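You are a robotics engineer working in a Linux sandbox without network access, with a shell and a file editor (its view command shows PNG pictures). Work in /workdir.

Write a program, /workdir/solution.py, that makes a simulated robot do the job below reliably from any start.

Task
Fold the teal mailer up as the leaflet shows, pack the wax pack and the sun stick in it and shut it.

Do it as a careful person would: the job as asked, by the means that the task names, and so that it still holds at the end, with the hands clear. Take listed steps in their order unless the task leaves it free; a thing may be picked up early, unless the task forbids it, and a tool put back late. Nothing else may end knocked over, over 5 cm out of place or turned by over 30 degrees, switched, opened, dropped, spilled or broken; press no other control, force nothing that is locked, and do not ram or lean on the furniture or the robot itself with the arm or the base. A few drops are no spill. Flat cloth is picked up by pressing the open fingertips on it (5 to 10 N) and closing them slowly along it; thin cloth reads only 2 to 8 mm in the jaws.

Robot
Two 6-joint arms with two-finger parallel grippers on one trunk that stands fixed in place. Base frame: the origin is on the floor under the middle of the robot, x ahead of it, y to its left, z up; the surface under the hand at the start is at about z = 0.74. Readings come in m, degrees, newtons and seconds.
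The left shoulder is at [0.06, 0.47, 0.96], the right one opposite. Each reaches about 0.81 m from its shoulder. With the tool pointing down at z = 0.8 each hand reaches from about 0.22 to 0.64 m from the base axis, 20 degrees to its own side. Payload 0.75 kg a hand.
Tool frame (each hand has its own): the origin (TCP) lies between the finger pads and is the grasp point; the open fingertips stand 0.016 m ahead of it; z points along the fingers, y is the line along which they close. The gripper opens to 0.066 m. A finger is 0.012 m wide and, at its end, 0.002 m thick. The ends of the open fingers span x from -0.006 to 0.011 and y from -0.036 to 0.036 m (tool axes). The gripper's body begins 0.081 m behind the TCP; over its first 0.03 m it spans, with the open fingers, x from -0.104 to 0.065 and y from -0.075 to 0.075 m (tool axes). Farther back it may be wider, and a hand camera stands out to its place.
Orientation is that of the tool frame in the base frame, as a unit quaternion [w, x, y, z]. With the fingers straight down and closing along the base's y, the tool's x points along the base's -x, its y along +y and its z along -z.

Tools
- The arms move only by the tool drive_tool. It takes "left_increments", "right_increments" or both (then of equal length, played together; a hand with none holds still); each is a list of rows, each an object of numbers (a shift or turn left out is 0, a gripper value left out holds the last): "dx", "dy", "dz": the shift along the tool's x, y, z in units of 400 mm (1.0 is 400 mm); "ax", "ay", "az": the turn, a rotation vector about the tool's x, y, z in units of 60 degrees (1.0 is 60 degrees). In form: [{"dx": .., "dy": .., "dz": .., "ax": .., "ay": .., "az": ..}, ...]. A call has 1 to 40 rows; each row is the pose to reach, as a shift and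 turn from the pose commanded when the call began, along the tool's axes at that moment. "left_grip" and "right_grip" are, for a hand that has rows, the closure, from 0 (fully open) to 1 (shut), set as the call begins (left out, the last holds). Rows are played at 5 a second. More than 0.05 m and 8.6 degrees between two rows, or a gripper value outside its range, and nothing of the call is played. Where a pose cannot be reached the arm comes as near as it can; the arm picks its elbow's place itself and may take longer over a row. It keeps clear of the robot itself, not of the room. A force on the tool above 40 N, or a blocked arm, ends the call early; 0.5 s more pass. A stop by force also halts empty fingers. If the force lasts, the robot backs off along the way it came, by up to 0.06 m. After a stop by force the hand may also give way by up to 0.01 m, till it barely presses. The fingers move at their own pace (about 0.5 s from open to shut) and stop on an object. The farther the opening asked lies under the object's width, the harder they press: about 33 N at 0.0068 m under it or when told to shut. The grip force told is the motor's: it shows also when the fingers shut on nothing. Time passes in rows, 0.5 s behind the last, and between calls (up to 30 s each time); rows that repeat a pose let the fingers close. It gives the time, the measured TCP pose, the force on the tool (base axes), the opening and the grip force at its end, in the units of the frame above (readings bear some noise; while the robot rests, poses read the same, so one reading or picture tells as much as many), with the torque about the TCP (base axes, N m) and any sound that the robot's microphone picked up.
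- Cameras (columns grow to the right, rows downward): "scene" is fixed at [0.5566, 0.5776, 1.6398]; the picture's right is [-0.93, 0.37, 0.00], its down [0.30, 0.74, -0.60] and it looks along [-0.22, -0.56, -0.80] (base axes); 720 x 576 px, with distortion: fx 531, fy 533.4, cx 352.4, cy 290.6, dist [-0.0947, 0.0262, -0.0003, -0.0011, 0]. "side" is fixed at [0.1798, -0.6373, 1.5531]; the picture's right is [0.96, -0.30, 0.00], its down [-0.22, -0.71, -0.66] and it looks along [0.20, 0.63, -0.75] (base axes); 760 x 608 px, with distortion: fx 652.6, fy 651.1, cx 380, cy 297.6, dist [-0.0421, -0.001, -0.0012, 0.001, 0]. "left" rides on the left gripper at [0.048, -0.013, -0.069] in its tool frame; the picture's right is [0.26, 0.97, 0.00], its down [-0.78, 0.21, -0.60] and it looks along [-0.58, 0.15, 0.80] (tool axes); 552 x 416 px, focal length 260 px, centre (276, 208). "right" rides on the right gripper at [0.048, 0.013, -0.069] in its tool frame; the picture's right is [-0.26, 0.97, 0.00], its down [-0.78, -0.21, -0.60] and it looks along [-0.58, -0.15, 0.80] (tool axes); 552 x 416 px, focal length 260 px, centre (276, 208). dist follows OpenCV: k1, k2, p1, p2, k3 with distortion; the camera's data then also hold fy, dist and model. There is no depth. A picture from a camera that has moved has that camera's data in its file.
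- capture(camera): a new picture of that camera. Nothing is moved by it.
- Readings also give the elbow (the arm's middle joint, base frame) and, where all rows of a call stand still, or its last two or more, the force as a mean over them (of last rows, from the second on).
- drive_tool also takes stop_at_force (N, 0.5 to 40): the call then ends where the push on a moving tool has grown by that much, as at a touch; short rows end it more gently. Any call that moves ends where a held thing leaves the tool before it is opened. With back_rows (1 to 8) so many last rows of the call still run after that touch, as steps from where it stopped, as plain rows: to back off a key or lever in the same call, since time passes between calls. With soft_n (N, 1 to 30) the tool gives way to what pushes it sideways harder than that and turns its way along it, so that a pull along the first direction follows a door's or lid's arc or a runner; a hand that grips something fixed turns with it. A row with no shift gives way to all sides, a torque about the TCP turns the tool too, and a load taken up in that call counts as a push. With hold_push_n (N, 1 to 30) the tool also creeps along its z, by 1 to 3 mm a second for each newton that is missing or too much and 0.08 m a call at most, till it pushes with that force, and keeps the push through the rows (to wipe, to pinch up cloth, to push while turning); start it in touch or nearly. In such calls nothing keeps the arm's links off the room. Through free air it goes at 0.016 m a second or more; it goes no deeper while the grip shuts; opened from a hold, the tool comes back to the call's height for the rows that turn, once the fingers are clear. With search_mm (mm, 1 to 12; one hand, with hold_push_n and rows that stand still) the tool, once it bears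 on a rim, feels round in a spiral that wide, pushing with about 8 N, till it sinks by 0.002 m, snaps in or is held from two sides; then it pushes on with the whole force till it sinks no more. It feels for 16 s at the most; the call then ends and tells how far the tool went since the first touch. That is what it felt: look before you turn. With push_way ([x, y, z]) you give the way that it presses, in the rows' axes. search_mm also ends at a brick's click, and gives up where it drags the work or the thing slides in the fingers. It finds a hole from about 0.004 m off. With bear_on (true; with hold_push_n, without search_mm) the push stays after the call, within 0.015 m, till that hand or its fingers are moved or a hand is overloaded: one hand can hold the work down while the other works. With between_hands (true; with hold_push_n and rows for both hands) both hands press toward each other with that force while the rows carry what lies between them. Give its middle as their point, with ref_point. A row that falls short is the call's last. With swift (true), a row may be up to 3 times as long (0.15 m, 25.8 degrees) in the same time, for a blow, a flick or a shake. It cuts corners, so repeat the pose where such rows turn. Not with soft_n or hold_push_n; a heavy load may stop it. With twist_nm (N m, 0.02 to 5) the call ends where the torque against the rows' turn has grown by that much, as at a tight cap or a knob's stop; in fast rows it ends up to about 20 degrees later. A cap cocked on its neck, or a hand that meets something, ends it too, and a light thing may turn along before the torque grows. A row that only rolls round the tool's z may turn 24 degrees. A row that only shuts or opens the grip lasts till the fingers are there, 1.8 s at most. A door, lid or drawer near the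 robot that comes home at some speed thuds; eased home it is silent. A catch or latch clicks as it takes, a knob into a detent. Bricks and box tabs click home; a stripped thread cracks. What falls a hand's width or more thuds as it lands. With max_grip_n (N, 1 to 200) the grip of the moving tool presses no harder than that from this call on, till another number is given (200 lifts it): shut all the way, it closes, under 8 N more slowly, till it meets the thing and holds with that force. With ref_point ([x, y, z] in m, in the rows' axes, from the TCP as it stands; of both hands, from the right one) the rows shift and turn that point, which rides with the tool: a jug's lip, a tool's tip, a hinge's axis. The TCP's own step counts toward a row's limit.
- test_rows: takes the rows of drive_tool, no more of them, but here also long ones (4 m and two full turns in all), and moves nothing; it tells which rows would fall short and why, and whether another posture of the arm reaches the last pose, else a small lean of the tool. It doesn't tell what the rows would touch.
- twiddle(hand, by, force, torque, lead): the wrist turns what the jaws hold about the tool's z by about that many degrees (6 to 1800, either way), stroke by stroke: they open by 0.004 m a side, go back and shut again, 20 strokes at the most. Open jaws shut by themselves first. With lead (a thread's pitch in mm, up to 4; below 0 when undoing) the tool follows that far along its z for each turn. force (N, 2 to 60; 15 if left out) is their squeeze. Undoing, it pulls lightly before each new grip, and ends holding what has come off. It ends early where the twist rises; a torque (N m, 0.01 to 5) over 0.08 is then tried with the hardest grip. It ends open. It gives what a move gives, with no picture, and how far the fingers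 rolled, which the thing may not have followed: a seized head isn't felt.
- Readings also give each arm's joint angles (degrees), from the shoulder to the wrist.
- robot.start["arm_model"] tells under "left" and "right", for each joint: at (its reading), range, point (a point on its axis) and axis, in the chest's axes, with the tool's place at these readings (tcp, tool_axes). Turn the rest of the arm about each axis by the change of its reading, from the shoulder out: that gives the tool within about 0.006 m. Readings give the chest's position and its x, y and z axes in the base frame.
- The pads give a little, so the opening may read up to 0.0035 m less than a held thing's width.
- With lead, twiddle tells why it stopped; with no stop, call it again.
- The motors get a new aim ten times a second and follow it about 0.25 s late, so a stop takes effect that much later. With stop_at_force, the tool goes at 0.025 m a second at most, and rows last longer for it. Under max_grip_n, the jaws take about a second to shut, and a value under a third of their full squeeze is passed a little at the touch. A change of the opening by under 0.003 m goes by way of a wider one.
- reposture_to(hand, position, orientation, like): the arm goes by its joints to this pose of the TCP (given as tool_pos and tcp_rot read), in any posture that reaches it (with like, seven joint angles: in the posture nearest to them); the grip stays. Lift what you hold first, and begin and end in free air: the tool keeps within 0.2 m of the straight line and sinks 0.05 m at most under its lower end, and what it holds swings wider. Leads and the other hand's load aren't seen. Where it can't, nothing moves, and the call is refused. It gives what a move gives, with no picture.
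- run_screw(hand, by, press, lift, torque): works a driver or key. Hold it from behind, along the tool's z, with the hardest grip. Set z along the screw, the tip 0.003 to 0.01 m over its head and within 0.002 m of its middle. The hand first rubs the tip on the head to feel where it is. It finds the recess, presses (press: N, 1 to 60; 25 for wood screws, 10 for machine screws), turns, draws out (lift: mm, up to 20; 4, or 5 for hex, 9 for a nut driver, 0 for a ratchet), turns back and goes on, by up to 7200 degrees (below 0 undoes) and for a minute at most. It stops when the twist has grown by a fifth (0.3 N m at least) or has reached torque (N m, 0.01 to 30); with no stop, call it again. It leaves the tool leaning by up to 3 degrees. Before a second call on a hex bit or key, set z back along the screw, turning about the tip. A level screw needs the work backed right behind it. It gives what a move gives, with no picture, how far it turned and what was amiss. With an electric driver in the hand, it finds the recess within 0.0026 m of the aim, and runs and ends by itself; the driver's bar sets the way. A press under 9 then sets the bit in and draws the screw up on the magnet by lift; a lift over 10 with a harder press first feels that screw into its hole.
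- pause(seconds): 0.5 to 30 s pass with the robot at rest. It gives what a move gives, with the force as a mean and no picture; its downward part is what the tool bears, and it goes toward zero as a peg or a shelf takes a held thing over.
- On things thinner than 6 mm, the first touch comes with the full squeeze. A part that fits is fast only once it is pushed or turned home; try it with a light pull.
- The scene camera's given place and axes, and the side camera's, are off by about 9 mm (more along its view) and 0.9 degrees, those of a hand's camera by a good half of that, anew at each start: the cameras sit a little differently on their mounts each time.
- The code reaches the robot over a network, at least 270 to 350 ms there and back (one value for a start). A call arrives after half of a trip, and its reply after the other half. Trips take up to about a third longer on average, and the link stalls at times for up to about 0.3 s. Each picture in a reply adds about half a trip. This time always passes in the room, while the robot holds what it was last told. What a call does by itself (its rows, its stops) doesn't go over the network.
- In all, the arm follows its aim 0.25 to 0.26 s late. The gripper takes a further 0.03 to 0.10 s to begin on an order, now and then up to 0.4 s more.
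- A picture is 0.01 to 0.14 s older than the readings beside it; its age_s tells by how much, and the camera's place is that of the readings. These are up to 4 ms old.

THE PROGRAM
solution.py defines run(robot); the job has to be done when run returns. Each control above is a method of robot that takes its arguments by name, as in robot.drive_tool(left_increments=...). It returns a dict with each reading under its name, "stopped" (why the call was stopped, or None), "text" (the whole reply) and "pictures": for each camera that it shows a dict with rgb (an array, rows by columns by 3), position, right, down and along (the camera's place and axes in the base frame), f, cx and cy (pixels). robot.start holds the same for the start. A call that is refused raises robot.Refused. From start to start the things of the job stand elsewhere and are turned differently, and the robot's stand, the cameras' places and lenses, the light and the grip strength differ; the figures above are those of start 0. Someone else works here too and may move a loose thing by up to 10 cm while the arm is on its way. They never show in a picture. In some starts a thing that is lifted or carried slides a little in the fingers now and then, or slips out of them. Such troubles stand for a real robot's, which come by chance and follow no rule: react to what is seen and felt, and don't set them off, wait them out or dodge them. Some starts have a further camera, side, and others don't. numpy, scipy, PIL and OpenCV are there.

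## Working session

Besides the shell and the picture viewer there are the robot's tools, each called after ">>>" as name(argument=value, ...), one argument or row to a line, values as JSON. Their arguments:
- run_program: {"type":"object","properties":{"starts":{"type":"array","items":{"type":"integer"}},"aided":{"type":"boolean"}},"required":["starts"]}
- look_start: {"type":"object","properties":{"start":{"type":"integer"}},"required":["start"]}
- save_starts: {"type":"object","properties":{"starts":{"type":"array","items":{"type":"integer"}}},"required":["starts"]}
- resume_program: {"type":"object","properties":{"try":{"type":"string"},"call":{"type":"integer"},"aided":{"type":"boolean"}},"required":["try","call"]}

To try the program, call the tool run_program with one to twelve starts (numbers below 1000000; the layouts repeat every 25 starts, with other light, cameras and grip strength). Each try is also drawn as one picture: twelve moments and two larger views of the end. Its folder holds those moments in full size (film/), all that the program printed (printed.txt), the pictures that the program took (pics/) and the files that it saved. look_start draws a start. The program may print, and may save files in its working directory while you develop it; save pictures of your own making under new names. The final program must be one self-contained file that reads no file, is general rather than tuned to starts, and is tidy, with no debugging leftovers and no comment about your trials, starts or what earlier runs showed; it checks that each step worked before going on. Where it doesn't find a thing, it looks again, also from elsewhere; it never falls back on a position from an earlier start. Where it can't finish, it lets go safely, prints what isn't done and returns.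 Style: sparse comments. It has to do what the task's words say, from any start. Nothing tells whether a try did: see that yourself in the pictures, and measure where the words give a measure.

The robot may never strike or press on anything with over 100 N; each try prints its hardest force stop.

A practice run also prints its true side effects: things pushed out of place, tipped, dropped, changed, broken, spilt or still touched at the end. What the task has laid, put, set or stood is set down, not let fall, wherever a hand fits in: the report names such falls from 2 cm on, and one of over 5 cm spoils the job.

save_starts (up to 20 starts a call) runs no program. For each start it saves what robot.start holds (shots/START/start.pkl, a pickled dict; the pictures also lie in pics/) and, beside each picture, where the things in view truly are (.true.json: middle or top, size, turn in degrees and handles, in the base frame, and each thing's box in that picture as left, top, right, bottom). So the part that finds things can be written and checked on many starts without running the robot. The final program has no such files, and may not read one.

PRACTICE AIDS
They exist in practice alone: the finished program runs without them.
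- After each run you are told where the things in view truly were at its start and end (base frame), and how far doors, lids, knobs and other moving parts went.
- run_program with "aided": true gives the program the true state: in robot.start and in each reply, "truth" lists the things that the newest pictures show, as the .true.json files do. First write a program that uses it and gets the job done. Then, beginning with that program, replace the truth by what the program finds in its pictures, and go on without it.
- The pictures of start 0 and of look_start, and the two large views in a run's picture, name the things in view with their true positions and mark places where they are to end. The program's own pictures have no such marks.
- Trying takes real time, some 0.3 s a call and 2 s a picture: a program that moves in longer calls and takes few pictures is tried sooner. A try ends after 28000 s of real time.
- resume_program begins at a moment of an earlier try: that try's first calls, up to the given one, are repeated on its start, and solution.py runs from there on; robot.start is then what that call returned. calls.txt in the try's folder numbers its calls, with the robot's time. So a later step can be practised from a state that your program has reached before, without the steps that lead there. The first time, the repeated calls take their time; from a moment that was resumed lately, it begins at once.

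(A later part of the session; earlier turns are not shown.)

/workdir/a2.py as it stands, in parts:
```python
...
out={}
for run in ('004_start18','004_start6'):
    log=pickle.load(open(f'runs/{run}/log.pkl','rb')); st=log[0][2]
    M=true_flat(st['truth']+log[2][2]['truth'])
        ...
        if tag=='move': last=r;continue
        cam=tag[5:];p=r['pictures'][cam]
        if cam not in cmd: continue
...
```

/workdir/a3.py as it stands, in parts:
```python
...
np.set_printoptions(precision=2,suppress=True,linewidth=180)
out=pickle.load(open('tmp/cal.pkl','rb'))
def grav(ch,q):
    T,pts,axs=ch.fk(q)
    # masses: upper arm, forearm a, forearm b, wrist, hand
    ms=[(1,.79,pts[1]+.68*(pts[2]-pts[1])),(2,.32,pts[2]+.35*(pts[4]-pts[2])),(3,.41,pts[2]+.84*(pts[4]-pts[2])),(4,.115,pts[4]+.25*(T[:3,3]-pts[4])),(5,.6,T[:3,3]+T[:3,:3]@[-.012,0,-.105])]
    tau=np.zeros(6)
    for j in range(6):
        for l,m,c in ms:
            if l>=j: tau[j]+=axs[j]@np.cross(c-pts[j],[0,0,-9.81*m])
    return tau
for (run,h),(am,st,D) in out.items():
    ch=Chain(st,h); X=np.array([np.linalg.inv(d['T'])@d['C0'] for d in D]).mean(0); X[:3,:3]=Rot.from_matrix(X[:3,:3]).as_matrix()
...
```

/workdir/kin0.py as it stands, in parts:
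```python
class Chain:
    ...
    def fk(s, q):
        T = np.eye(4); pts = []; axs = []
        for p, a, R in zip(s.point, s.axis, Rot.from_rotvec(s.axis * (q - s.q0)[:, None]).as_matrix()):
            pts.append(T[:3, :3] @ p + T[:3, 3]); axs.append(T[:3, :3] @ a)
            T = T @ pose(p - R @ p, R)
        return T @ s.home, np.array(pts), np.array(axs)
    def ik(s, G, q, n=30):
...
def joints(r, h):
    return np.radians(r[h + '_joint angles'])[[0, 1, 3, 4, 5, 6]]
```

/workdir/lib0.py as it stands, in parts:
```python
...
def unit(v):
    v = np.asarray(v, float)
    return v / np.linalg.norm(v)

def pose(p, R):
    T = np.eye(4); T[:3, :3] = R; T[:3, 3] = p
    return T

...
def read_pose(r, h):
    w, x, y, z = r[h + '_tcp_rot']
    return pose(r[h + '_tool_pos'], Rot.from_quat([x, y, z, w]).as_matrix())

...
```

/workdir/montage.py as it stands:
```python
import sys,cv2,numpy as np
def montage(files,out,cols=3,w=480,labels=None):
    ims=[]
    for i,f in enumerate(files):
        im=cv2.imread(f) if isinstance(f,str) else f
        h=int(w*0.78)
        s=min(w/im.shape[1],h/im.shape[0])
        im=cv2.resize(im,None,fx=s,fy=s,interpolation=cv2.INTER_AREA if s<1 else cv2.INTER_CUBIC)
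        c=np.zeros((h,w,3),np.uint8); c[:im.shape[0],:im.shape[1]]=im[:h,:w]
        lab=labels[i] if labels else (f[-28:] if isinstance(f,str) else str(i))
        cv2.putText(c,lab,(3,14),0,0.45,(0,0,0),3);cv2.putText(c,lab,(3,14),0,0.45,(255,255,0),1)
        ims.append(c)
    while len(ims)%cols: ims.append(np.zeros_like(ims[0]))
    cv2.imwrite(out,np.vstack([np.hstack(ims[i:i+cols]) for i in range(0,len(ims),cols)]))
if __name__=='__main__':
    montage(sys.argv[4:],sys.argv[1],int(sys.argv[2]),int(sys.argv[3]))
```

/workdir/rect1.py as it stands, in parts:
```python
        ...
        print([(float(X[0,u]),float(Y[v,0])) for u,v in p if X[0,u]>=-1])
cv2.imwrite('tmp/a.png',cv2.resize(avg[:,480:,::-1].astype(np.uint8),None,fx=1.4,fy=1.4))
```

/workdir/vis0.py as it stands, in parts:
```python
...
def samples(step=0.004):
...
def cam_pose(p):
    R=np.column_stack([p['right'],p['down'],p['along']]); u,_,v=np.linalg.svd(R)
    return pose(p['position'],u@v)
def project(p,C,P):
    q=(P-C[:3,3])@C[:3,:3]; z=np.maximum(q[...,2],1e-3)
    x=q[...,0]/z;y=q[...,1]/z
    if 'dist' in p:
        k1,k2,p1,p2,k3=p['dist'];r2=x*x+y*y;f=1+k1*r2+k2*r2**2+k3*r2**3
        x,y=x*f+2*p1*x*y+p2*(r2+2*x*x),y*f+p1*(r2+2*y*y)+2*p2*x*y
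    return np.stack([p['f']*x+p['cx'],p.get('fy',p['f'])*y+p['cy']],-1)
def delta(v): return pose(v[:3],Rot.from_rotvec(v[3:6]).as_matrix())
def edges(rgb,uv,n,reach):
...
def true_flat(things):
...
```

View /workdir/tmp/m.png

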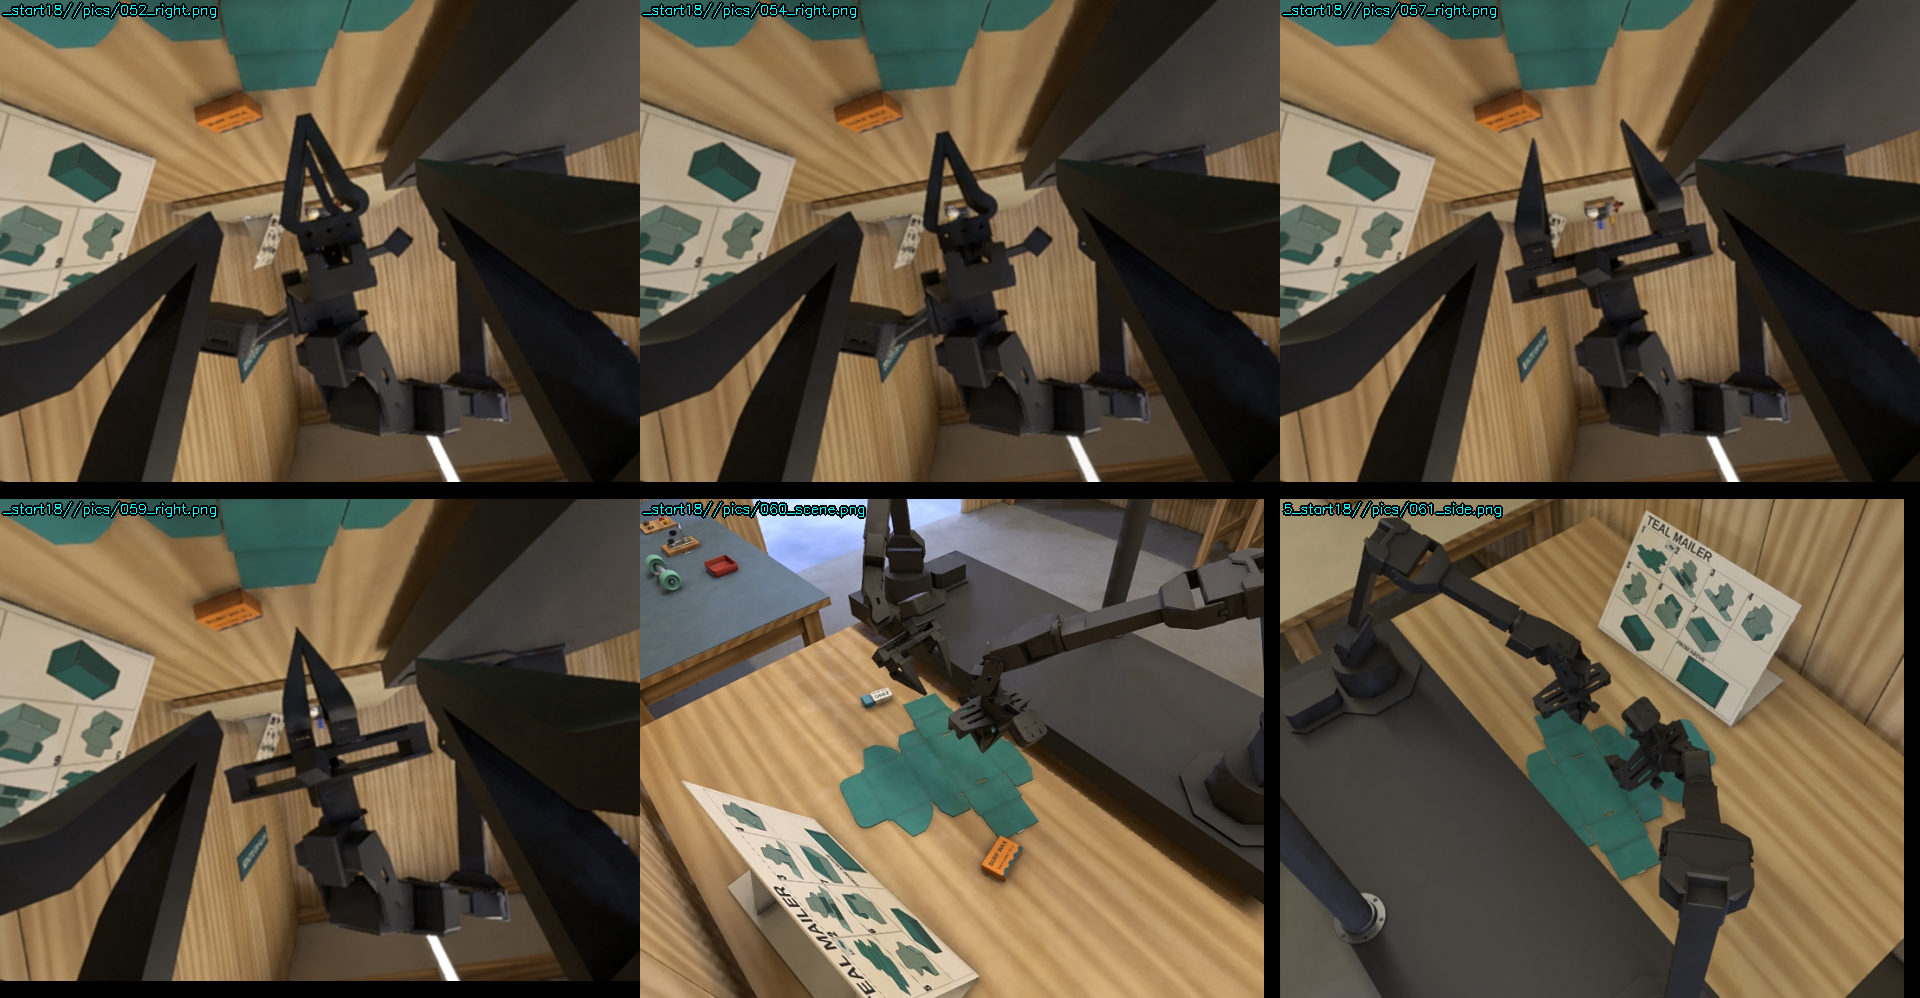

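```bash
cd /workdir; cat > a4.py <<'E'
from vis0 import *
exec(open('kin0.py').read())
np.set_printoptions(precision=2,suppress=True,linewidth=180)
out=pickle.load(open('tmp/cal.pkl','rb'))
src=open('a3.py').read(); exec(src[src.index('def grav'):src.index('for (run,h)')])
cal={}
for (run,h),(am,st,D) in out.items():
    ch=Chain(st,h); X=np.array([np.linalg.inv(d['T'])@d['C0'] for d in D]).mean(0); X[:3,:3]=Rot.from_matrix(X[:3,:3]).as_matrix()
    for d in D:
        d['q']=ch.ik(d['C0']@np.linalg.inv(X),d['q'],3)[0]; d['g']=grav(ch,d['q'])
        d['W']=np.linalg.cholesky(np.linalg.inv(d['cov']+np.diag([.0003]*3+[.001]*3)**2)).T
    qm=np.mean([d['q'] for d in D],0)
    def res(v,mode):
        o=[]
        for d in D:
            dq=v[:6].copy()
            if mode&1: dq+=v[12:18]*d['g']
            if mode&2: dq+=v[18:24]*(d['q']-qm)
            C=ch.fk(d['q']+dq)[0]@X@delta(v[6:12]); E=np.linalg.inv(d['C'])@C
            o.append(d['W']@np.r_[E[:3,3],Rot.from_matrix(E[:3,:3]).as_rotvec()])
        return np.r_[np.concatenate(o),v[:6]/.05,v[6:9]/.006,v[9:12]/.008,v[12:]/.03]
    for mode in (2,3,1):
        s=least_squares(res,np.zeros(24),args=(mode,),x_scale=.01); v=s.x
        print(run,h,mode,round(s.cost),np.degrees(v[12:18]),100*v[18:24])
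    cal[run,h]=(ch,v,X@delta(v[6:12]))
pickle.dump({k:(v[1],v[2]) for k,v in cal.items()},open('tmp/cal2.pkl','wb'))
log=pickle.load(open('runs/005_start18/log.pkl','rb')); ims=[]
def tp(r,h):
    ch,v,X=cal['004_start18',h]; q=ch.ik(read_pose(r,h),joints(r,h),3)[0]
    return ch.fk(q+v[:6]+v[12:18]*grav(ch,q))[0]
k=0
for tag,cmd,r in log[1:]:
    if tag=='move': last=r;continue
    if tag!='look right': continue
    p=r['pictures']['right']; C=tp(last,'right')@cal['004_start18','right'][2]; T=tp(last,'left')
    A,B=np.meshgrid(np.arange(-130,130,.4),np.arange(-230,40,.4))
    P=np.stack([A,0*A,B],-1) if k<2 else np.stack([0*A,A,B],-1)
    if k==1:
        pass
    if k in(1,2,3):
      uv=project(p,C,P/1000@T[:3,:3].T+T[:3,3]).astype(np.float32)
      im=cv2.remap(p['rgb'][...,::-1],uv[...,0],uv[...,1],cv2.INTER_CUBIC); im=(255*(im/255.)**.55).astype(np.uint8)
      for a in range(-120,130,20): cv2.line(im,(int((a+130)/.4),0),(int((a+130)/.4),700),(0,255,255) if a else (0,0,255),1); cv2.putText(im,str(a),(int((a+130)/.4),12),0,.4,(255,255,255))
      for a in range(-220,40,20): cv2.line(im,(0,int((a+230)/.4)),(700,int((a+230)/.4)),(0,255,255) if a else (0,0,255),1); cv2.putText(im,str(a),(0,int((a+230)/.4)),0,.4,(255,255,255))
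      ims.append(im); print(1000*np.linalg.inv(T)[:3]@C[:,3])
    k+=1
cv2.imwrite('tmp/a.png',np.hstack(ims))
E
python3 a4.py
```

```text
004_start18 left 2 182 [ 0. -0.  0. -0. -0.  0.] [ 0.44  0.2  -0.61 -0.17 -0.99  0.11]
004_start18 left 3 178 [ 0.   -0.01 -0.06  0.62  0.27  0.65] [ 0.36  0.28 -0.61  0.01 -0.84  0.07]
004_start18 left 1 195 [ 0.    0.08 -0.08  0.91  0.9   1.04] [0. 0. 0. 0. 0. 0.]
004_start18 right 2 69 [-0.  0.  0.  0. -0. -0.] [-0.75 -0.47  0.53  0.31  0.48 -0.  ]
004_start18 right 3 66 [-0.    0.01  0.08 -0.42  0.17 -0.83] [-0.64 -0.31  0.79  0.02  0.66  0.01]
004_start18 right 1 92 [-0.   -0.11 -0.05 -0.47 -0.08 -0.72] [0. 0. 0. 0. 0. 0.]
004_start6 left 2 143 [ 0.  0.  0.  0.  0. -0.] [ 0.72  0.57 -0.   -0.17 -0.13  0.14]
004_start6 left 3 131 [ 0.    0.01  0.02  0.86 -0.04  0.78] [ 0.66  0.38  0.    0.06 -0.13  0.07]
004_start6 left 1 151 [-0.    0.04 -0.02  1.01  0.35  1.23] [0. 0. 0. 0. 0. 0.]
004_start6 right 2 130 [-0. -0. -0.  0.  0. -0.] [-0.66 -0.32  0.31  0.27  0.3  -0.17]
004_start6 right 3 124 [ 0.    0.02  0.21 -0.38 -0.07  2.17] [-0.56 -0.2   0.68 -0.03  0.37 -0.19]
004_start6 right 1 147 [ 0.   -0.06 -0.01 -0.59 -0.34 -0.36] [0. 0. 0. 0. 0. 0.]
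[ -12.51 -233.16  -60.15]
[232.1  -14.82 -59.97]
[231.71 -14.27 -59.33]
```

View /workdir/tmp/a.png

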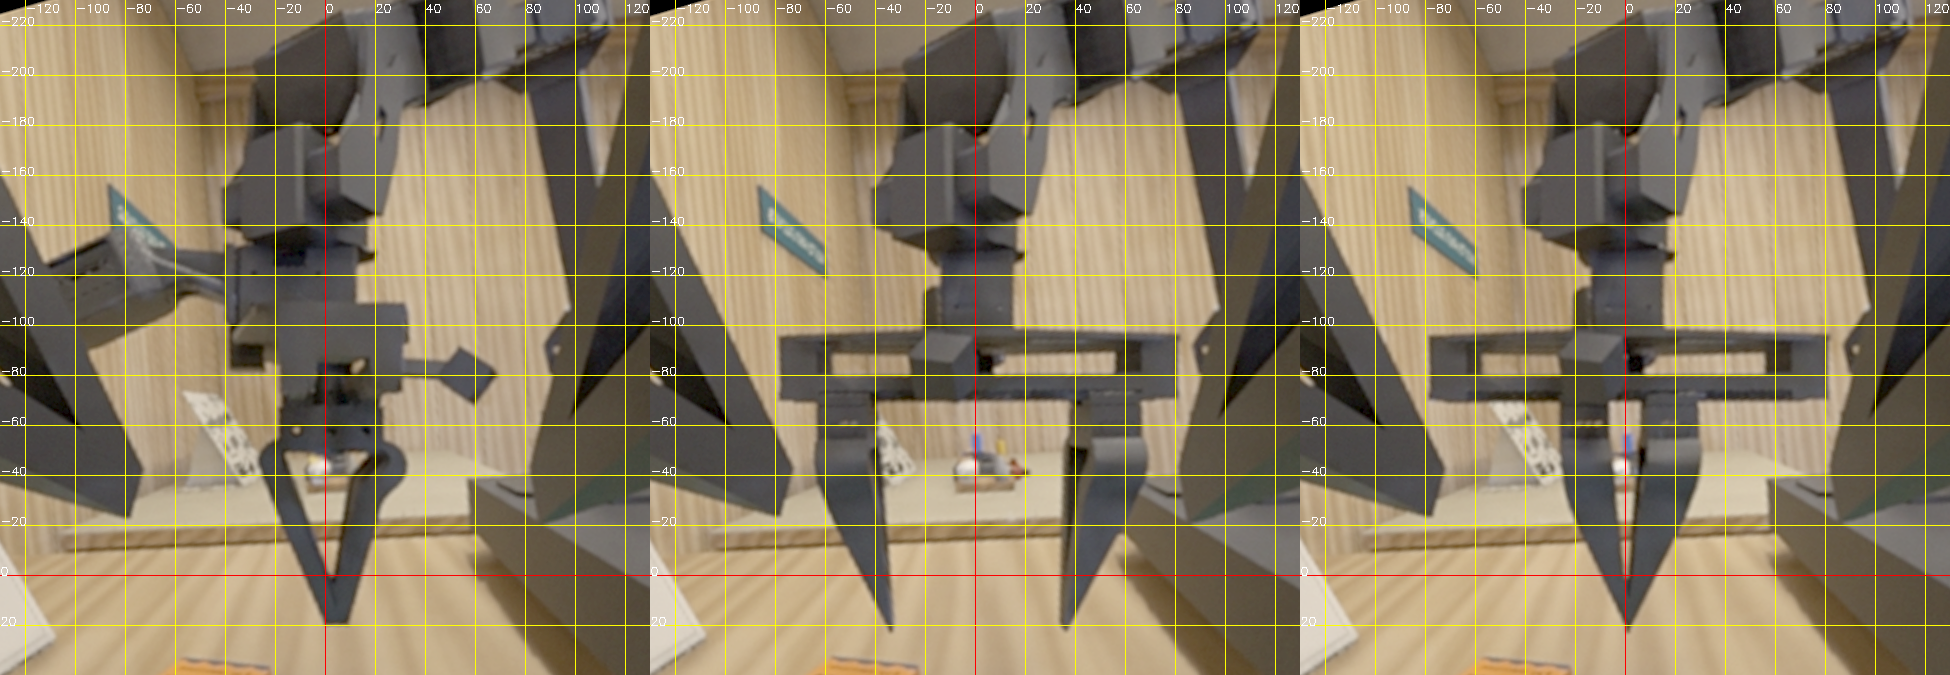

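```bash
cd /workdir; cat > a5.py <<'E'
from vis0 import *
exec(open('kin0.py').read())
np.set_printoptions(precision=2,suppress=True,linewidth=180)
src=open('a3.py').read(); exec(src[src.index('def grav'):src.index('for (run,h)')])
out=pickle.load(open('tmp/cal.pkl','rb'))
P0,N0=samples()
for run in ('004_start18','004_start6'):
  log=pickle.load(open(f'runs/{run}/log.pkl','rb')); st=log[0][2]
  M=true_flat(st['truth']+log[2][2]['truth'])
  P=P0@M[:3,:3].T+M[:3,3]; N=N0@M[:3,:3].T; Tn=np.cross([0,0,1],N)
  for h in ('left','right'):
    D=out[run,h][2]; pics=[r['pictures'][h] for tag,cmd,r in log if tag=='look '+h]
    ch=Chain(st,h); X=np.array([np.linalg.inv(d['T'])@d['C0'] for d in D]).mean(0); X[:3,:3]=Rot.from_matrix(X[:3,:3]).as_matrix()
    for d,p in zip(D,pics):
        d['q']=ch.ik(d['C0']@np.linalg.inv(X),d['q'],3)[0]; d['g']=grav(ch,d['q']); C=d['C']
        uv=project(p,C,P); t=project(p,C,P+.001*Tn)-uv
        n=np.c_[t[:,1],-t[:,0]]; n/=np.linalg.norm(n,axis=1,keepdims=True)+1e-9
        n*=np.sign(np.sum(n*(project(p,C,P+.001*N)-uv),1))[:,None]
        off,ok=edges(cv2.GaussianBlur(p['rgb'].astype(np.float32),(0,0),.7),uv,n,3); ok&=((P-C[:3,3])@C[:3,2]>.02)
        face=np.sum(N*(C[:3,3]-P),1)>0
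        d.update(P=P[ok],n=n[ok],uv=(uv+n*off[:,None])[ok],face=face[ok],N=N[ok])
    qm=np.mean([d['q'] for d in D],0); p=dict(pics[0]); f0=p['f']
    def res(v,mode):
        o=[]
        p['f']=f0*(1+v[24]*bool(mode&4)); p['dist']=[v[25]*bool(mode&4),0,0,0,0]
        for d in D:
            dq=v[:6].copy()
            if mode&1: dq+=v[12:18]*d['g']
            if mode&2: dq+=v[18:24]*(d['q']-qm)
            C=delta(v[26:32]*bool(mode&8))@ch.fk(d['q']+dq)[0]@X@delta(v[6:12])
            o.append(np.sum((project(p,C,d['P']+np.outer(d['face'],[0,0,v[32]])+v[34]*d['N'])-d['uv'])*d['n'],1)+v[33])
        return np.r_[np.concatenate(o)*.3,v[:6]/.05,v[6:9]/.006,v[9:12]/.008,v[12:26]/.03,v[26:29]/.005,v[29:32]/.01,v[32]/.002,v[33],v[34]/.001]
    for mode in (0,1,2,4,8,15):
        s=least_squares(res,np.zeros(35),args=(mode,),x_scale=.01,loss='soft_l1',f_scale=.5); v=s.x
        print(run,h,mode,round(s.cost),'rms',round(np.std(s.fun[:-35])/.3,2),'cam',1000*v[6:9],'f',v[24:26]*100,'base',1000*v[26:29],np.degrees(v[29:32]),'edge',v[32:]*[1000,1,1000])
E
python3 a5.py
```

```text
004_start18 left 0 248 rms 1.35 cam [ 1.71 -0.09  9.66] f [ 0. -0.] base [ 0.  0. -0.] [ 0.  0. -0.] edge [2.95 0.5  0.29]
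004_start18 left 1 211 rms 1.23 cam [ 1.06 -1.57 12.73] f [ 0. -0.] base [0. 0. 0.] [-0. -0. -0.] edge [2.63 0.28 0.44]
004_start18 left 2 201 rms 1.19 cam [ 0.55 -2.32 13.26] f [-0.  0.] base [-0.  0.  0.] [-0.  0. -0.] edge [2.55 0.3  0.44]
004_start18 left 4 245 rms 1.33 cam [1.89 0.11 7.59] f [0.65 0.39] base [ 0. -0. -0.] [-0. -0. -0.] edge [3.19 0.28 0.59]
004_start18 left 8 69 rms 0.65 cam [0.52 1.48 8.2 ] f [-0.  0.] base [-13.09  -3.55  -1.16] [-0.03  0.32  0.28] edge [ 0.04 -0.08  0.48]
004_start18 left 15 65 rms 0.63 cam [0.65 1.64 8.04] f [-0.12  0.23] base [-11.98  -6.07  -0.82] [-0.15  0.26  0.27] edge [0.14 0.01 0.45]
004_start18 right 0 173 rms 1.09 cam [ 2.46 -0.37  0.87] f [-0. -0.] base [-0.  0.  0.] [-0. -0.  0.] edge [-0.31  0.37  0.02]
004_start18 right 1 105 rms 0.81 cam [ 2.33 -0.18 -0.82] f [0. 0.] base [-0.  0.  0.] [ 0.  0. -0.] edge [-0.88  0.32  0.02]
004_start18 right 2 85 rms 0.72 cam [ 2.27  0.26 -1.65] f [-0. -0.] base [-0.  0. -0.] [0. 0. 0.] edge [-1.27  0.01  0.11]
004_start18 right 4 172 rms 1.09 cam [ 2.41 -0.32  0.49] f [-0.02  0.32] base [-0. -0.  0.] [-0.  0. -0.] edge [-0.28  0.46 -0.05]
004_start18 right 8 56 rms 0.58 cam [ 2.24 -0.62 -0.22] f [ 0. -0.] base [ 3.15 -1.22 -2.23] [-0.23 -0.01  0.33] edge [-0.38 -0.15  0.32]
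004_start18 right 15 52 rms 0.56 cam [ 2.1  -0.84 -0.69] f [0.3  0.12] base [ 3.43  0.76 -0.38] [-0.08 -0.11  0.48] edge [-0.43 -0.23  0.43]
004_start6 left 0 213 rms 1.15 cam [ 5.28 -2.21 10.9 ] f [-0. -0.] base [-0.  0. -0.] [-0. -0.  0.] edge [-0.17  0.21 -0.31]
004_start6 left 1 173 rms 1.03 cam [ 5.04 -2.86 12.64] f [0. 0.] base [-0.  0.  0.] [-0. -0. -0.] edge [0.12 0.04 0.07]
004_start6 left 2 170 rms 1.02 cam [ 4.86 -2.94 12.34] f [-0.  0.] base [ 0. -0.  0.] [-0.  0. -0.] edge [0.33 0.12 0.45]
004_start6 left 4 209 rms 1.14 cam [ 5.39 -1.91  8.8 ] f [0.79 0.33] base [0. 0. 0.] [-0. -0.  0.] edge [-0.28 -0.21  0.14]
004_start6 left 8 56 rms 0.54 cam [ 4.01 -1.39 11.18] f [0. 0.] base [-12.84   0.25  -2.05] [0.14 0.48 0.4 ] edge [-1.02 -0.05  0.22]
004_start6 left 15 52 rms 0.52 cam [ 4.18 -1.25 10.42] f [0.41 0.17] base [-12.02  -1.21  -1.03] [0.03 0.38 0.33] edge [-1.07 -0.2   0.4 ]
004_start6 right 0 194 rms 1.04 cam [0.66 2.72 2.8 ] f [-0. -0.] base [-0.  0.  0.] [ 0. -0.  0.] edge [0.62 0.15 0.33]
004_start6 right 1 157 rms 0.92 cam [0.49 3.14 0.71] f [-0. -0.] base [-0. -0. -0.] [-0. -0. -0.] edge [-0.02  0.23  0.12]
004_start6 right 2 140 rms 0.87 cam [ 0.52  3.58 -0.01] f [-0.  0.] base [ 0. -0. -0.] [-0.  0.  0.] edge [-0.14  0.06  0.1 ]
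004_start6 right 4 190 rms 1.02 cam [0.65 2.92 0.23] f [0.76 0.5 ] base [0. 0. 0.] [ 0.  0. -0.] edge [ 0.62 -0.02  0.57]
004_start6 right 8 67 rms 0.57 cam [1.53 1.78 1.06] f [-0.  0.] base [3.36 4.04 1.97] [0.34 0.13 0.31] edge [-0.51 -0.17  0.41]
004_start6 right 15 64 rms 0.56 cam [ 1.49  1.84 -0.52] f [0.52 0.22] base [3.14 3.63 1.2 ] [0.28 0.16 0.29] edge [-0.49 -0.28  0.54]
```

```bash
cd /workdir; cat > a6.py <<'E'
src=open('a5.py').read(); head=src[:src.index("    def res(v,mode):")]
body='''
    def fk2(q,w):
        T=np.eye(4)
        for j in range(6):
            R=Rot.from_rotvec(ch.axis[j]*(q[j]-ch.q0[j])).as_matrix(); pt=ch.point[j]
            a=ch.axis[j]; F=FR[j]
            Re=Rot.from_rotvec(F@w[j,3:]).as_matrix()
            T=T@pose(pt-Re@pt+F@w[j,:3],Re)@pose(pt-R@pt,R)
        return T@ch.home
    rad=unit(np.r_[(ch.point[4]-ch.point[1])[:2],0]); lat=np.cross([0,0,1],rad)
    FR=[np.eye(3),np.c_[rad,lat,[0,0,1]]]
    for a,b in ((1,2),(2,4),(2,4),(4,5)):
        u=unit(ch.point[b]-ch.point[a]); FR.append(np.c_[u,lat,np.cross(u,lat)])
    def res(v):
        w=v[18:].reshape(6,6); o=[]
        for d in D:
            C=fk2(d['q']+v[:6]+v[12:18]*d['g'],w)@X@delta(v[6:12])
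            o.append(np.sum((project(p,C,d['P']+.0003*d['N'])-d['uv'])*d['n'],1))
        return np.concatenate(o)*.3
    v=np.zeros(54); pr=np.r_[[.05]*6,[.006]*3,[.008]*3,[.01]*6,([.01]*3+[.02]*3)*6]
    act=list(range(12))
    for it in range(3):
        r0=res(v); J=np.array([(res(v+1e-5*e)-r0)/1e-5 for e in np.eye(54)]).T
        wt=1/np.sqrt(1+(r0/.5)**2)**.5; J=J*wt[:,None]; y=J@v-r0*wt
        def sol(act):
            A=np.r_[J[:,act],np.diag(1/pr[act])]; x=np.linalg.lstsq(A,np.r_[y,np.zeros(len(act))],rcond=None)[0]
            return np.sum((A@x-np.r_[y,np.zeros(len(act))])**2)/2,x
        if it==2: break
        v[:]=sol(list(range(54)))[1]
    nm=lambda i:('comp%d'%(i-12) if i<18 else 'j%d%s'%((i-18)//6,['tx','ty','tz','rx','ry','rz'][(i-18)%6]))
    print(run,h,'base',round(sol(act)[0]),'all',round(sol(list(range(54)))[0]))
    for k in range(3):
        c=sorted((sol(act+[i])[0],i) for i in range(12,54) if i not in act)
        print('   ',[(nm(i),round(cc),round(1000*sol(act+[i])[1][-1],1)) for cc,i in c[:4]]); act.append(c[0][1])
    x=sol(act)[1]; print('   ',np.degrees(x[:6]),1000*x[6:9])
'''
exec(head+body)
E
python3 a6.py | sed 's/np.float64//g'
```

```text
004_start18 left base 328 all 51
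    [('j0tx', 126, (-9.2)), ('j5ry', 250, (-36.9)), ('j5tz', 250, (-4.1)), ('j0ry', 283, (10.6))]
    [('j0ty', 87, (-3.5)), ('j4tx', 89, (2.1)), ('j3tx', 89, (2.1)), ('j1tx', 92, (4.3))]
    [('j0ry', 70, (6.5)), ('j1rx', 72, (-5.2)), ('j3rz', 73, (-3.6)), ('j5rz', 75, (-3.3))]
    [ 0.91  0.09 -0.47 -3.   -2.69 -3.79] [0.68 1.2  8.61]
004_start18 right base 206 all 45
    [('j0tx', 77, (7.0)), ('j1tx', 94, (6.3)), ('j4tx', 102, (3.6)), ('j3tx', 102, (3.6))]
    [('j0ty', 57, (2.6)), ('j1tx', 61, (3.2)), ('j1ty', 61, (2.6)), ('j3ty', 61, (2.6))]
    [('j0rx', 52, (-4.2)), ('j4ty', 53, (0.6)), ('j5ty', 53, (0.6)), ('j1ty', 53, (1.5))]
    [ 0.94  0.1  -0.27 -3.19  2.3  -1.67] [ 2.23 -0.71 -0.2 ]
004_start6 left base 258 all 51
    [('j0tx', 94, (-7.9)), ('j0ry', 203, (11.5)), ('comp3', 217, (19.5)), ('j5rz', 219, (-4.7))]
    [('j0ry', 66, (8.3)), ('j1tx', 74, (2.8)), ('j0ty', 75, (-2.3)), ('j3tx', 77, (1.4))]
    [('j1tx', 58, (1.9)), ('j0ty', 59, (-1.5)), ('j4tx', 60, (0.9)), ('j3tx', 60, (0.9))]
    [ 0.7  -0.04 -0.43 -2.35 -1.73  3.48] [ 4.11 -1.73 11.78]
004_start6 right base 220 all 54
    [('j0tx', 79, (7.6)), ('j1tx', 167, (4.4)), ('j4tx', 179, (2.1)), ('j3tx', 179, (2.1))]
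    [('j1rx', 66, (4.5)), ('j3rz', 67, (3.0)), ('j0rx', 68, (6.9)), ('j0ry', 69, (5.5))]
    [('j0rx', 63, (4.1)), ('j5rz', 63, (1.9)), ('j0ry', 63, (3.1)), ('j4rz', 64, (0.8))]
    [-0.88  0.2  -0.17  1.88  2.79  0.67] [1.24 1.72 1.19]
```

```bash
cd /workdir; python3 - <<'E'
import cv2,numpy as np,pickle
from vis0 import *
ims=[]
for s,h in ((0,'left'),(0,'right')):
    p=pickle.load(open(f'shots/{s}/start.pkl','rb'));T=read_pose(p,h);p=p['pictures'][h]
    im=(255*(p['rgb'][100:300,100:450,::-1]/255.)**.5).astype(np.uint8); im=cv2.resize(im,None,fx=2.8,fy=2.8,interpolation=cv2.INTER_CUBIC)
    for y in (-.033,.033):
        for x,z in ((-.001,.016),(.009,.016),(-.015,-.02),(.02,-.02)):
            u=(project(p,cam_pose(p),T[:3,:3]@[x,y,z]+T[:3,3])-[100,100])*2.8
            cv2.circle(im,tuple(np.int32(u)),3,(0,0,255),-1)
    ims.append(im)
cv2.imwrite('tmp/a.png',np.hstack(ims))
E
```

```text
(no output)
```

View /workdir/tmp/a.png

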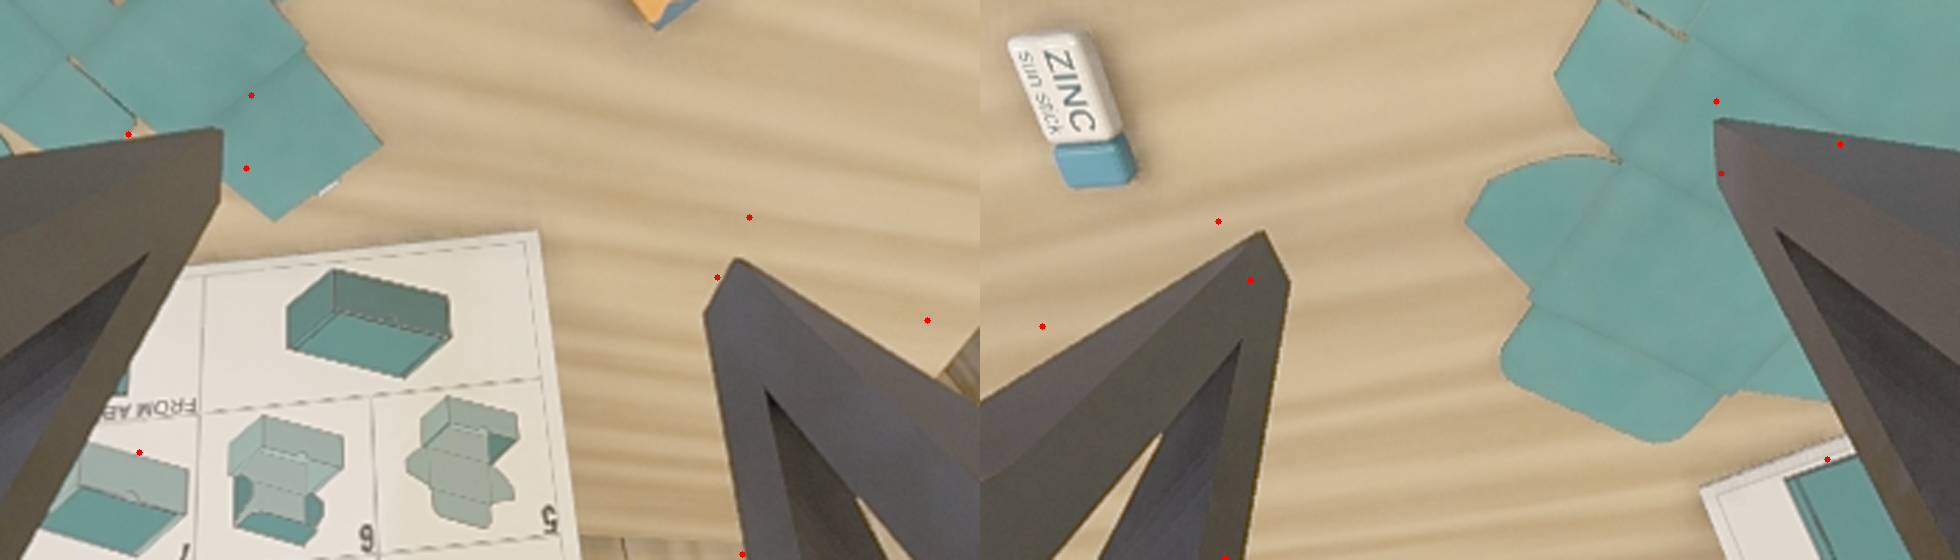

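```bash
cd /workdir; cat > a7.py <<'E'
from vis0 import *
from montage import montage
np.set_printoptions(precision=2,suppress=True,linewidth=180)
def fpts(g,w):
    xa,ya,xb,yb,zt,ax,ay,bx,by=g; P=[];Dr=[];O=[]
    for sg in (-1,1):
        A=np.array([xa,w/2+ya,zt]);B=np.array([xb,w/2+yb,zt]);da=np.array([ax,ay,-1]);db=np.array([bx,by,-1]); m=np.array([1,sg,1])
        for t in np.linspace(.003,.028,12): P.append((A+t*da)*m);Dr.append(da*m);O.append([1,sg*.5,.5])
        for t in np.linspace(.003,.04,12): P.append((B+t*db)*m);Dr.append(db*m);O.append([-1,-sg*.5,.3])
        for t in np.linspace(.25,.75,6): P.append((A+t*(B-A))*m);Dr.append((B-A)*m*100);O.append([0,-sg*.5,1])
    return np.array(P),np.array(Dr),np.array(O)
def dedges(g,uv,n,reach):
    s=np.arange(-reach-3,reach+3.1,.5); q=(uv[:,None]+n[:,None]*s[None,:,None]).astype(np.float32)
    d=cv2.remap(g,q[...,0],q[...,1],cv2.INTER_LINEAR,borderValue=0); k=5
    a,b=d[:,:-2*k],d[:,2*k:]; e=d[:,k:-k]-(a+b)/2
    cr=(e[:,:-1]<0)&(e[:,1:]>=0)&((a<60)&(b>a+30))[:,:-1]
    pos=s[k:-k-1]+.5*e[:,:-1]/np.minimum(e[:,:-1]-e[:,1:],-1e-6)
    cost=np.where(cr,np.abs(pos),1e3); j=cost.argmin(1); i=np.arange(len(uv))
    return pos[i,j],cost[i,j]<=reach
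data=[]
for s in range(25):
    st=pickle.load(open(f'shots/{s}/start.pkl','rb'))
    for h in ('left','right'):
        p=st['pictures'][h]; data.append(dict(p=p,X=np.linalg.inv(read_pose(st,h))@cam_pose(p),w=.066,g=cv2.GaussianBlur(p['rgb'][...,1].astype(np.float32),(0,0),.7),v=np.zeros(6),h=h))
g=np.array([.009,.001,-.001,0,.016,.3,.5,-.39,.08])
def meas(d,reach):
    P,Dr,O=fpts(g,d['w']); C=d['X']@delta(d['v']); uv=project(d['p'],C,P); t=project(d['p'],C,P+.001*Dr)-uv
    n=np.c_[t[:,1],-t[:,0]]; n/=np.linalg.norm(n,axis=1,keepdims=True); n*=np.sign(np.sum(n*(project(d['p'],C,P+.001*O)-uv),1))[:,None]
    off,ok=dedges(d['g'],uv,n,reach); d.update(n=n[ok],uv=(uv+n*off[:,None])[ok],ok=ok)
def r1(d,g,v): return np.r_[np.sum((project(d['p'],d['X']@delta(v),fpts(g,d['w'])[0][d['ok']])-d['uv'])*d['n'],1)*.7,v[:3]/[.003,.003,.007],v[3:]/.005]
for reach in (45,35,25,15,10,6,4,3,3):
    for d in data:
        for _ in range(2):
            meas(d,reach); d['v']=least_squares(lambda v:r1(d,g,v),d['v'],x_scale=.01,loss='soft_l1',f_scale=max(1,reach/5)).x
    if reach<30:
        A=[];y=[]
        for d in data:
            r=r1(d,g,d['v']); w=(1+(r/max(1,reach/5))**2)**-.25; w[-6:]=1
            Jg=np.array([(r1(d,g+1e-6*e,d['v'])-r)/1e-6 for e in np.eye(9)]).T*w[:,None]; Jv=np.array([(r1(d,g,d['v']+1e-6*e)-r)/1e-6 for e in np.eye(6)]).T*w[:,None]
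            Pj=np.eye(len(r))-Jv@np.linalg.pinv(Jv); A.append(Pj@Jg);y.append(-Pj@(r*w))
        A.append(np.diag([0,1e3,0,1e4,0,1,1,1,1.]));y.append([0,-1e3*(g[1]-.0015),0,-1e4*g[3],0,0,0,0,0])
        g=g+np.linalg.lstsq(np.vstack(A),np.concatenate(y),rcond=None)[0]
    print(reach,g[:5]*1000,g[5:].round(3),np.mean([d['ok'].sum() for d in data]),np.median([r1(d,g,d['v'])[:-6].std() for d in data]))
V=np.array([d['v'] for d in data])*1000
print(V[0::2].mean(0),V[0::2].std(0));print(V[1::2].mean(0),V[1::2].std(0)); print(V[[36,37,12,13,40,41]]); print([int(d['ok'].sum()) for d in data])
for h in (0,1): print(np.mean([d['X'] for d in data[h::2]],0).round(4).tolist())
E
python3 a7.py
```

```text
45 [ 9.  1. -1.  0. 16.] [ 0.3   0.5  -0.39  0.08] 59.58 2.2829361186925587
35 [ 9.  1. -1.  0. 16.] [ 0.3   0.5  -0.39  0.08] 59.62 2.2867446873233934
25 [ 8.69  0.19 -1.33 -0.02 16.83] [ 0.18  0.48 -0.35  0.09] 59.62 2.1743603628589128
15 [ 8.82  0.18 -1.37 -0.02 17.25] [ 0.18  0.48 -0.35  0.09] 59.64 0.33395061427618344
10 [ 8.83  0.17 -1.37 -0.02 17.24] [ 0.18  0.48 -0.35  0.09] 59.62 0.14293911277745985
6 [ 8.83  0.16 -1.37 -0.02 17.23] [ 0.18  0.48 -0.35  0.09] 59.6 0.1404680621339146
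4 [ 8.84  0.16 -1.37 -0.02 17.22] [ 0.18  0.48 -0.35  0.09] 59.58 0.13896298031170984
3 [ 8.84  0.16 -1.37 -0.02 17.22] [ 0.18  0.48 -0.35  0.09] 59.56 0.1394320781819411
3 [ 8.84  0.16 -1.37 -0.02 17.21] [ 0.18  0.48 -0.35  0.09] 59.58 0.13925436777399802
[ 0.57 -0.49  0.21  0.08  0.76 -1.08] [3.05 2.4  6.74 1.57 1.65 5.26]
[ 0.34  0.53 -0.02  0.28 -0.12  3.21] [2.65 2.94 6.66 1.63 1.27 6.1 ]
[[  0.33   0.59   8.34   0.96   1.52  -0.62]
 [  2.11  -1.38   0.34   0.5   -0.8    6.4 ]
 [  4.09  -2.16  12.14   2.49   1.35  -4.23]
 [  0.73   0.66   2.04   1.19   1.99 -10.82]
 [ -0.82  -3.65   6.42   0.15  -1.79   6.59]
 [ -1.43   7.87   1.46  -2.1    0.07   7.71]]
[59, 60, 59, 60, 59, 60, 60, 60, 60, 60, 60, 60, 59, 60, 60, 60, 60, 60, 60, 60, 60, 60, 60, 60, 60, 60, 60, 59, 59, 60, 58, 60, 60, 60, 60, 60, 60, 60, 60, 60, 60, 60, 60, 53, 60, 55, 60, 59, 60, 60]
[[0.2566, -0.7757, -0.5766, 0.0477], [0.9665, 0.2062, 0.1527, -0.0125], [0.0004, -0.5965, 0.8026, -0.069], [0.0, 0.0, 0.0, 1.0]]
[[-0.2561, -0.776, -0.5764, 0.0478], [0.9666, -0.2055, -0.1529, 0.0126], [0.0002, -0.5964, 0.8027, -0.0691], [0.0, 0.0, 0.0, 1.0]]
```

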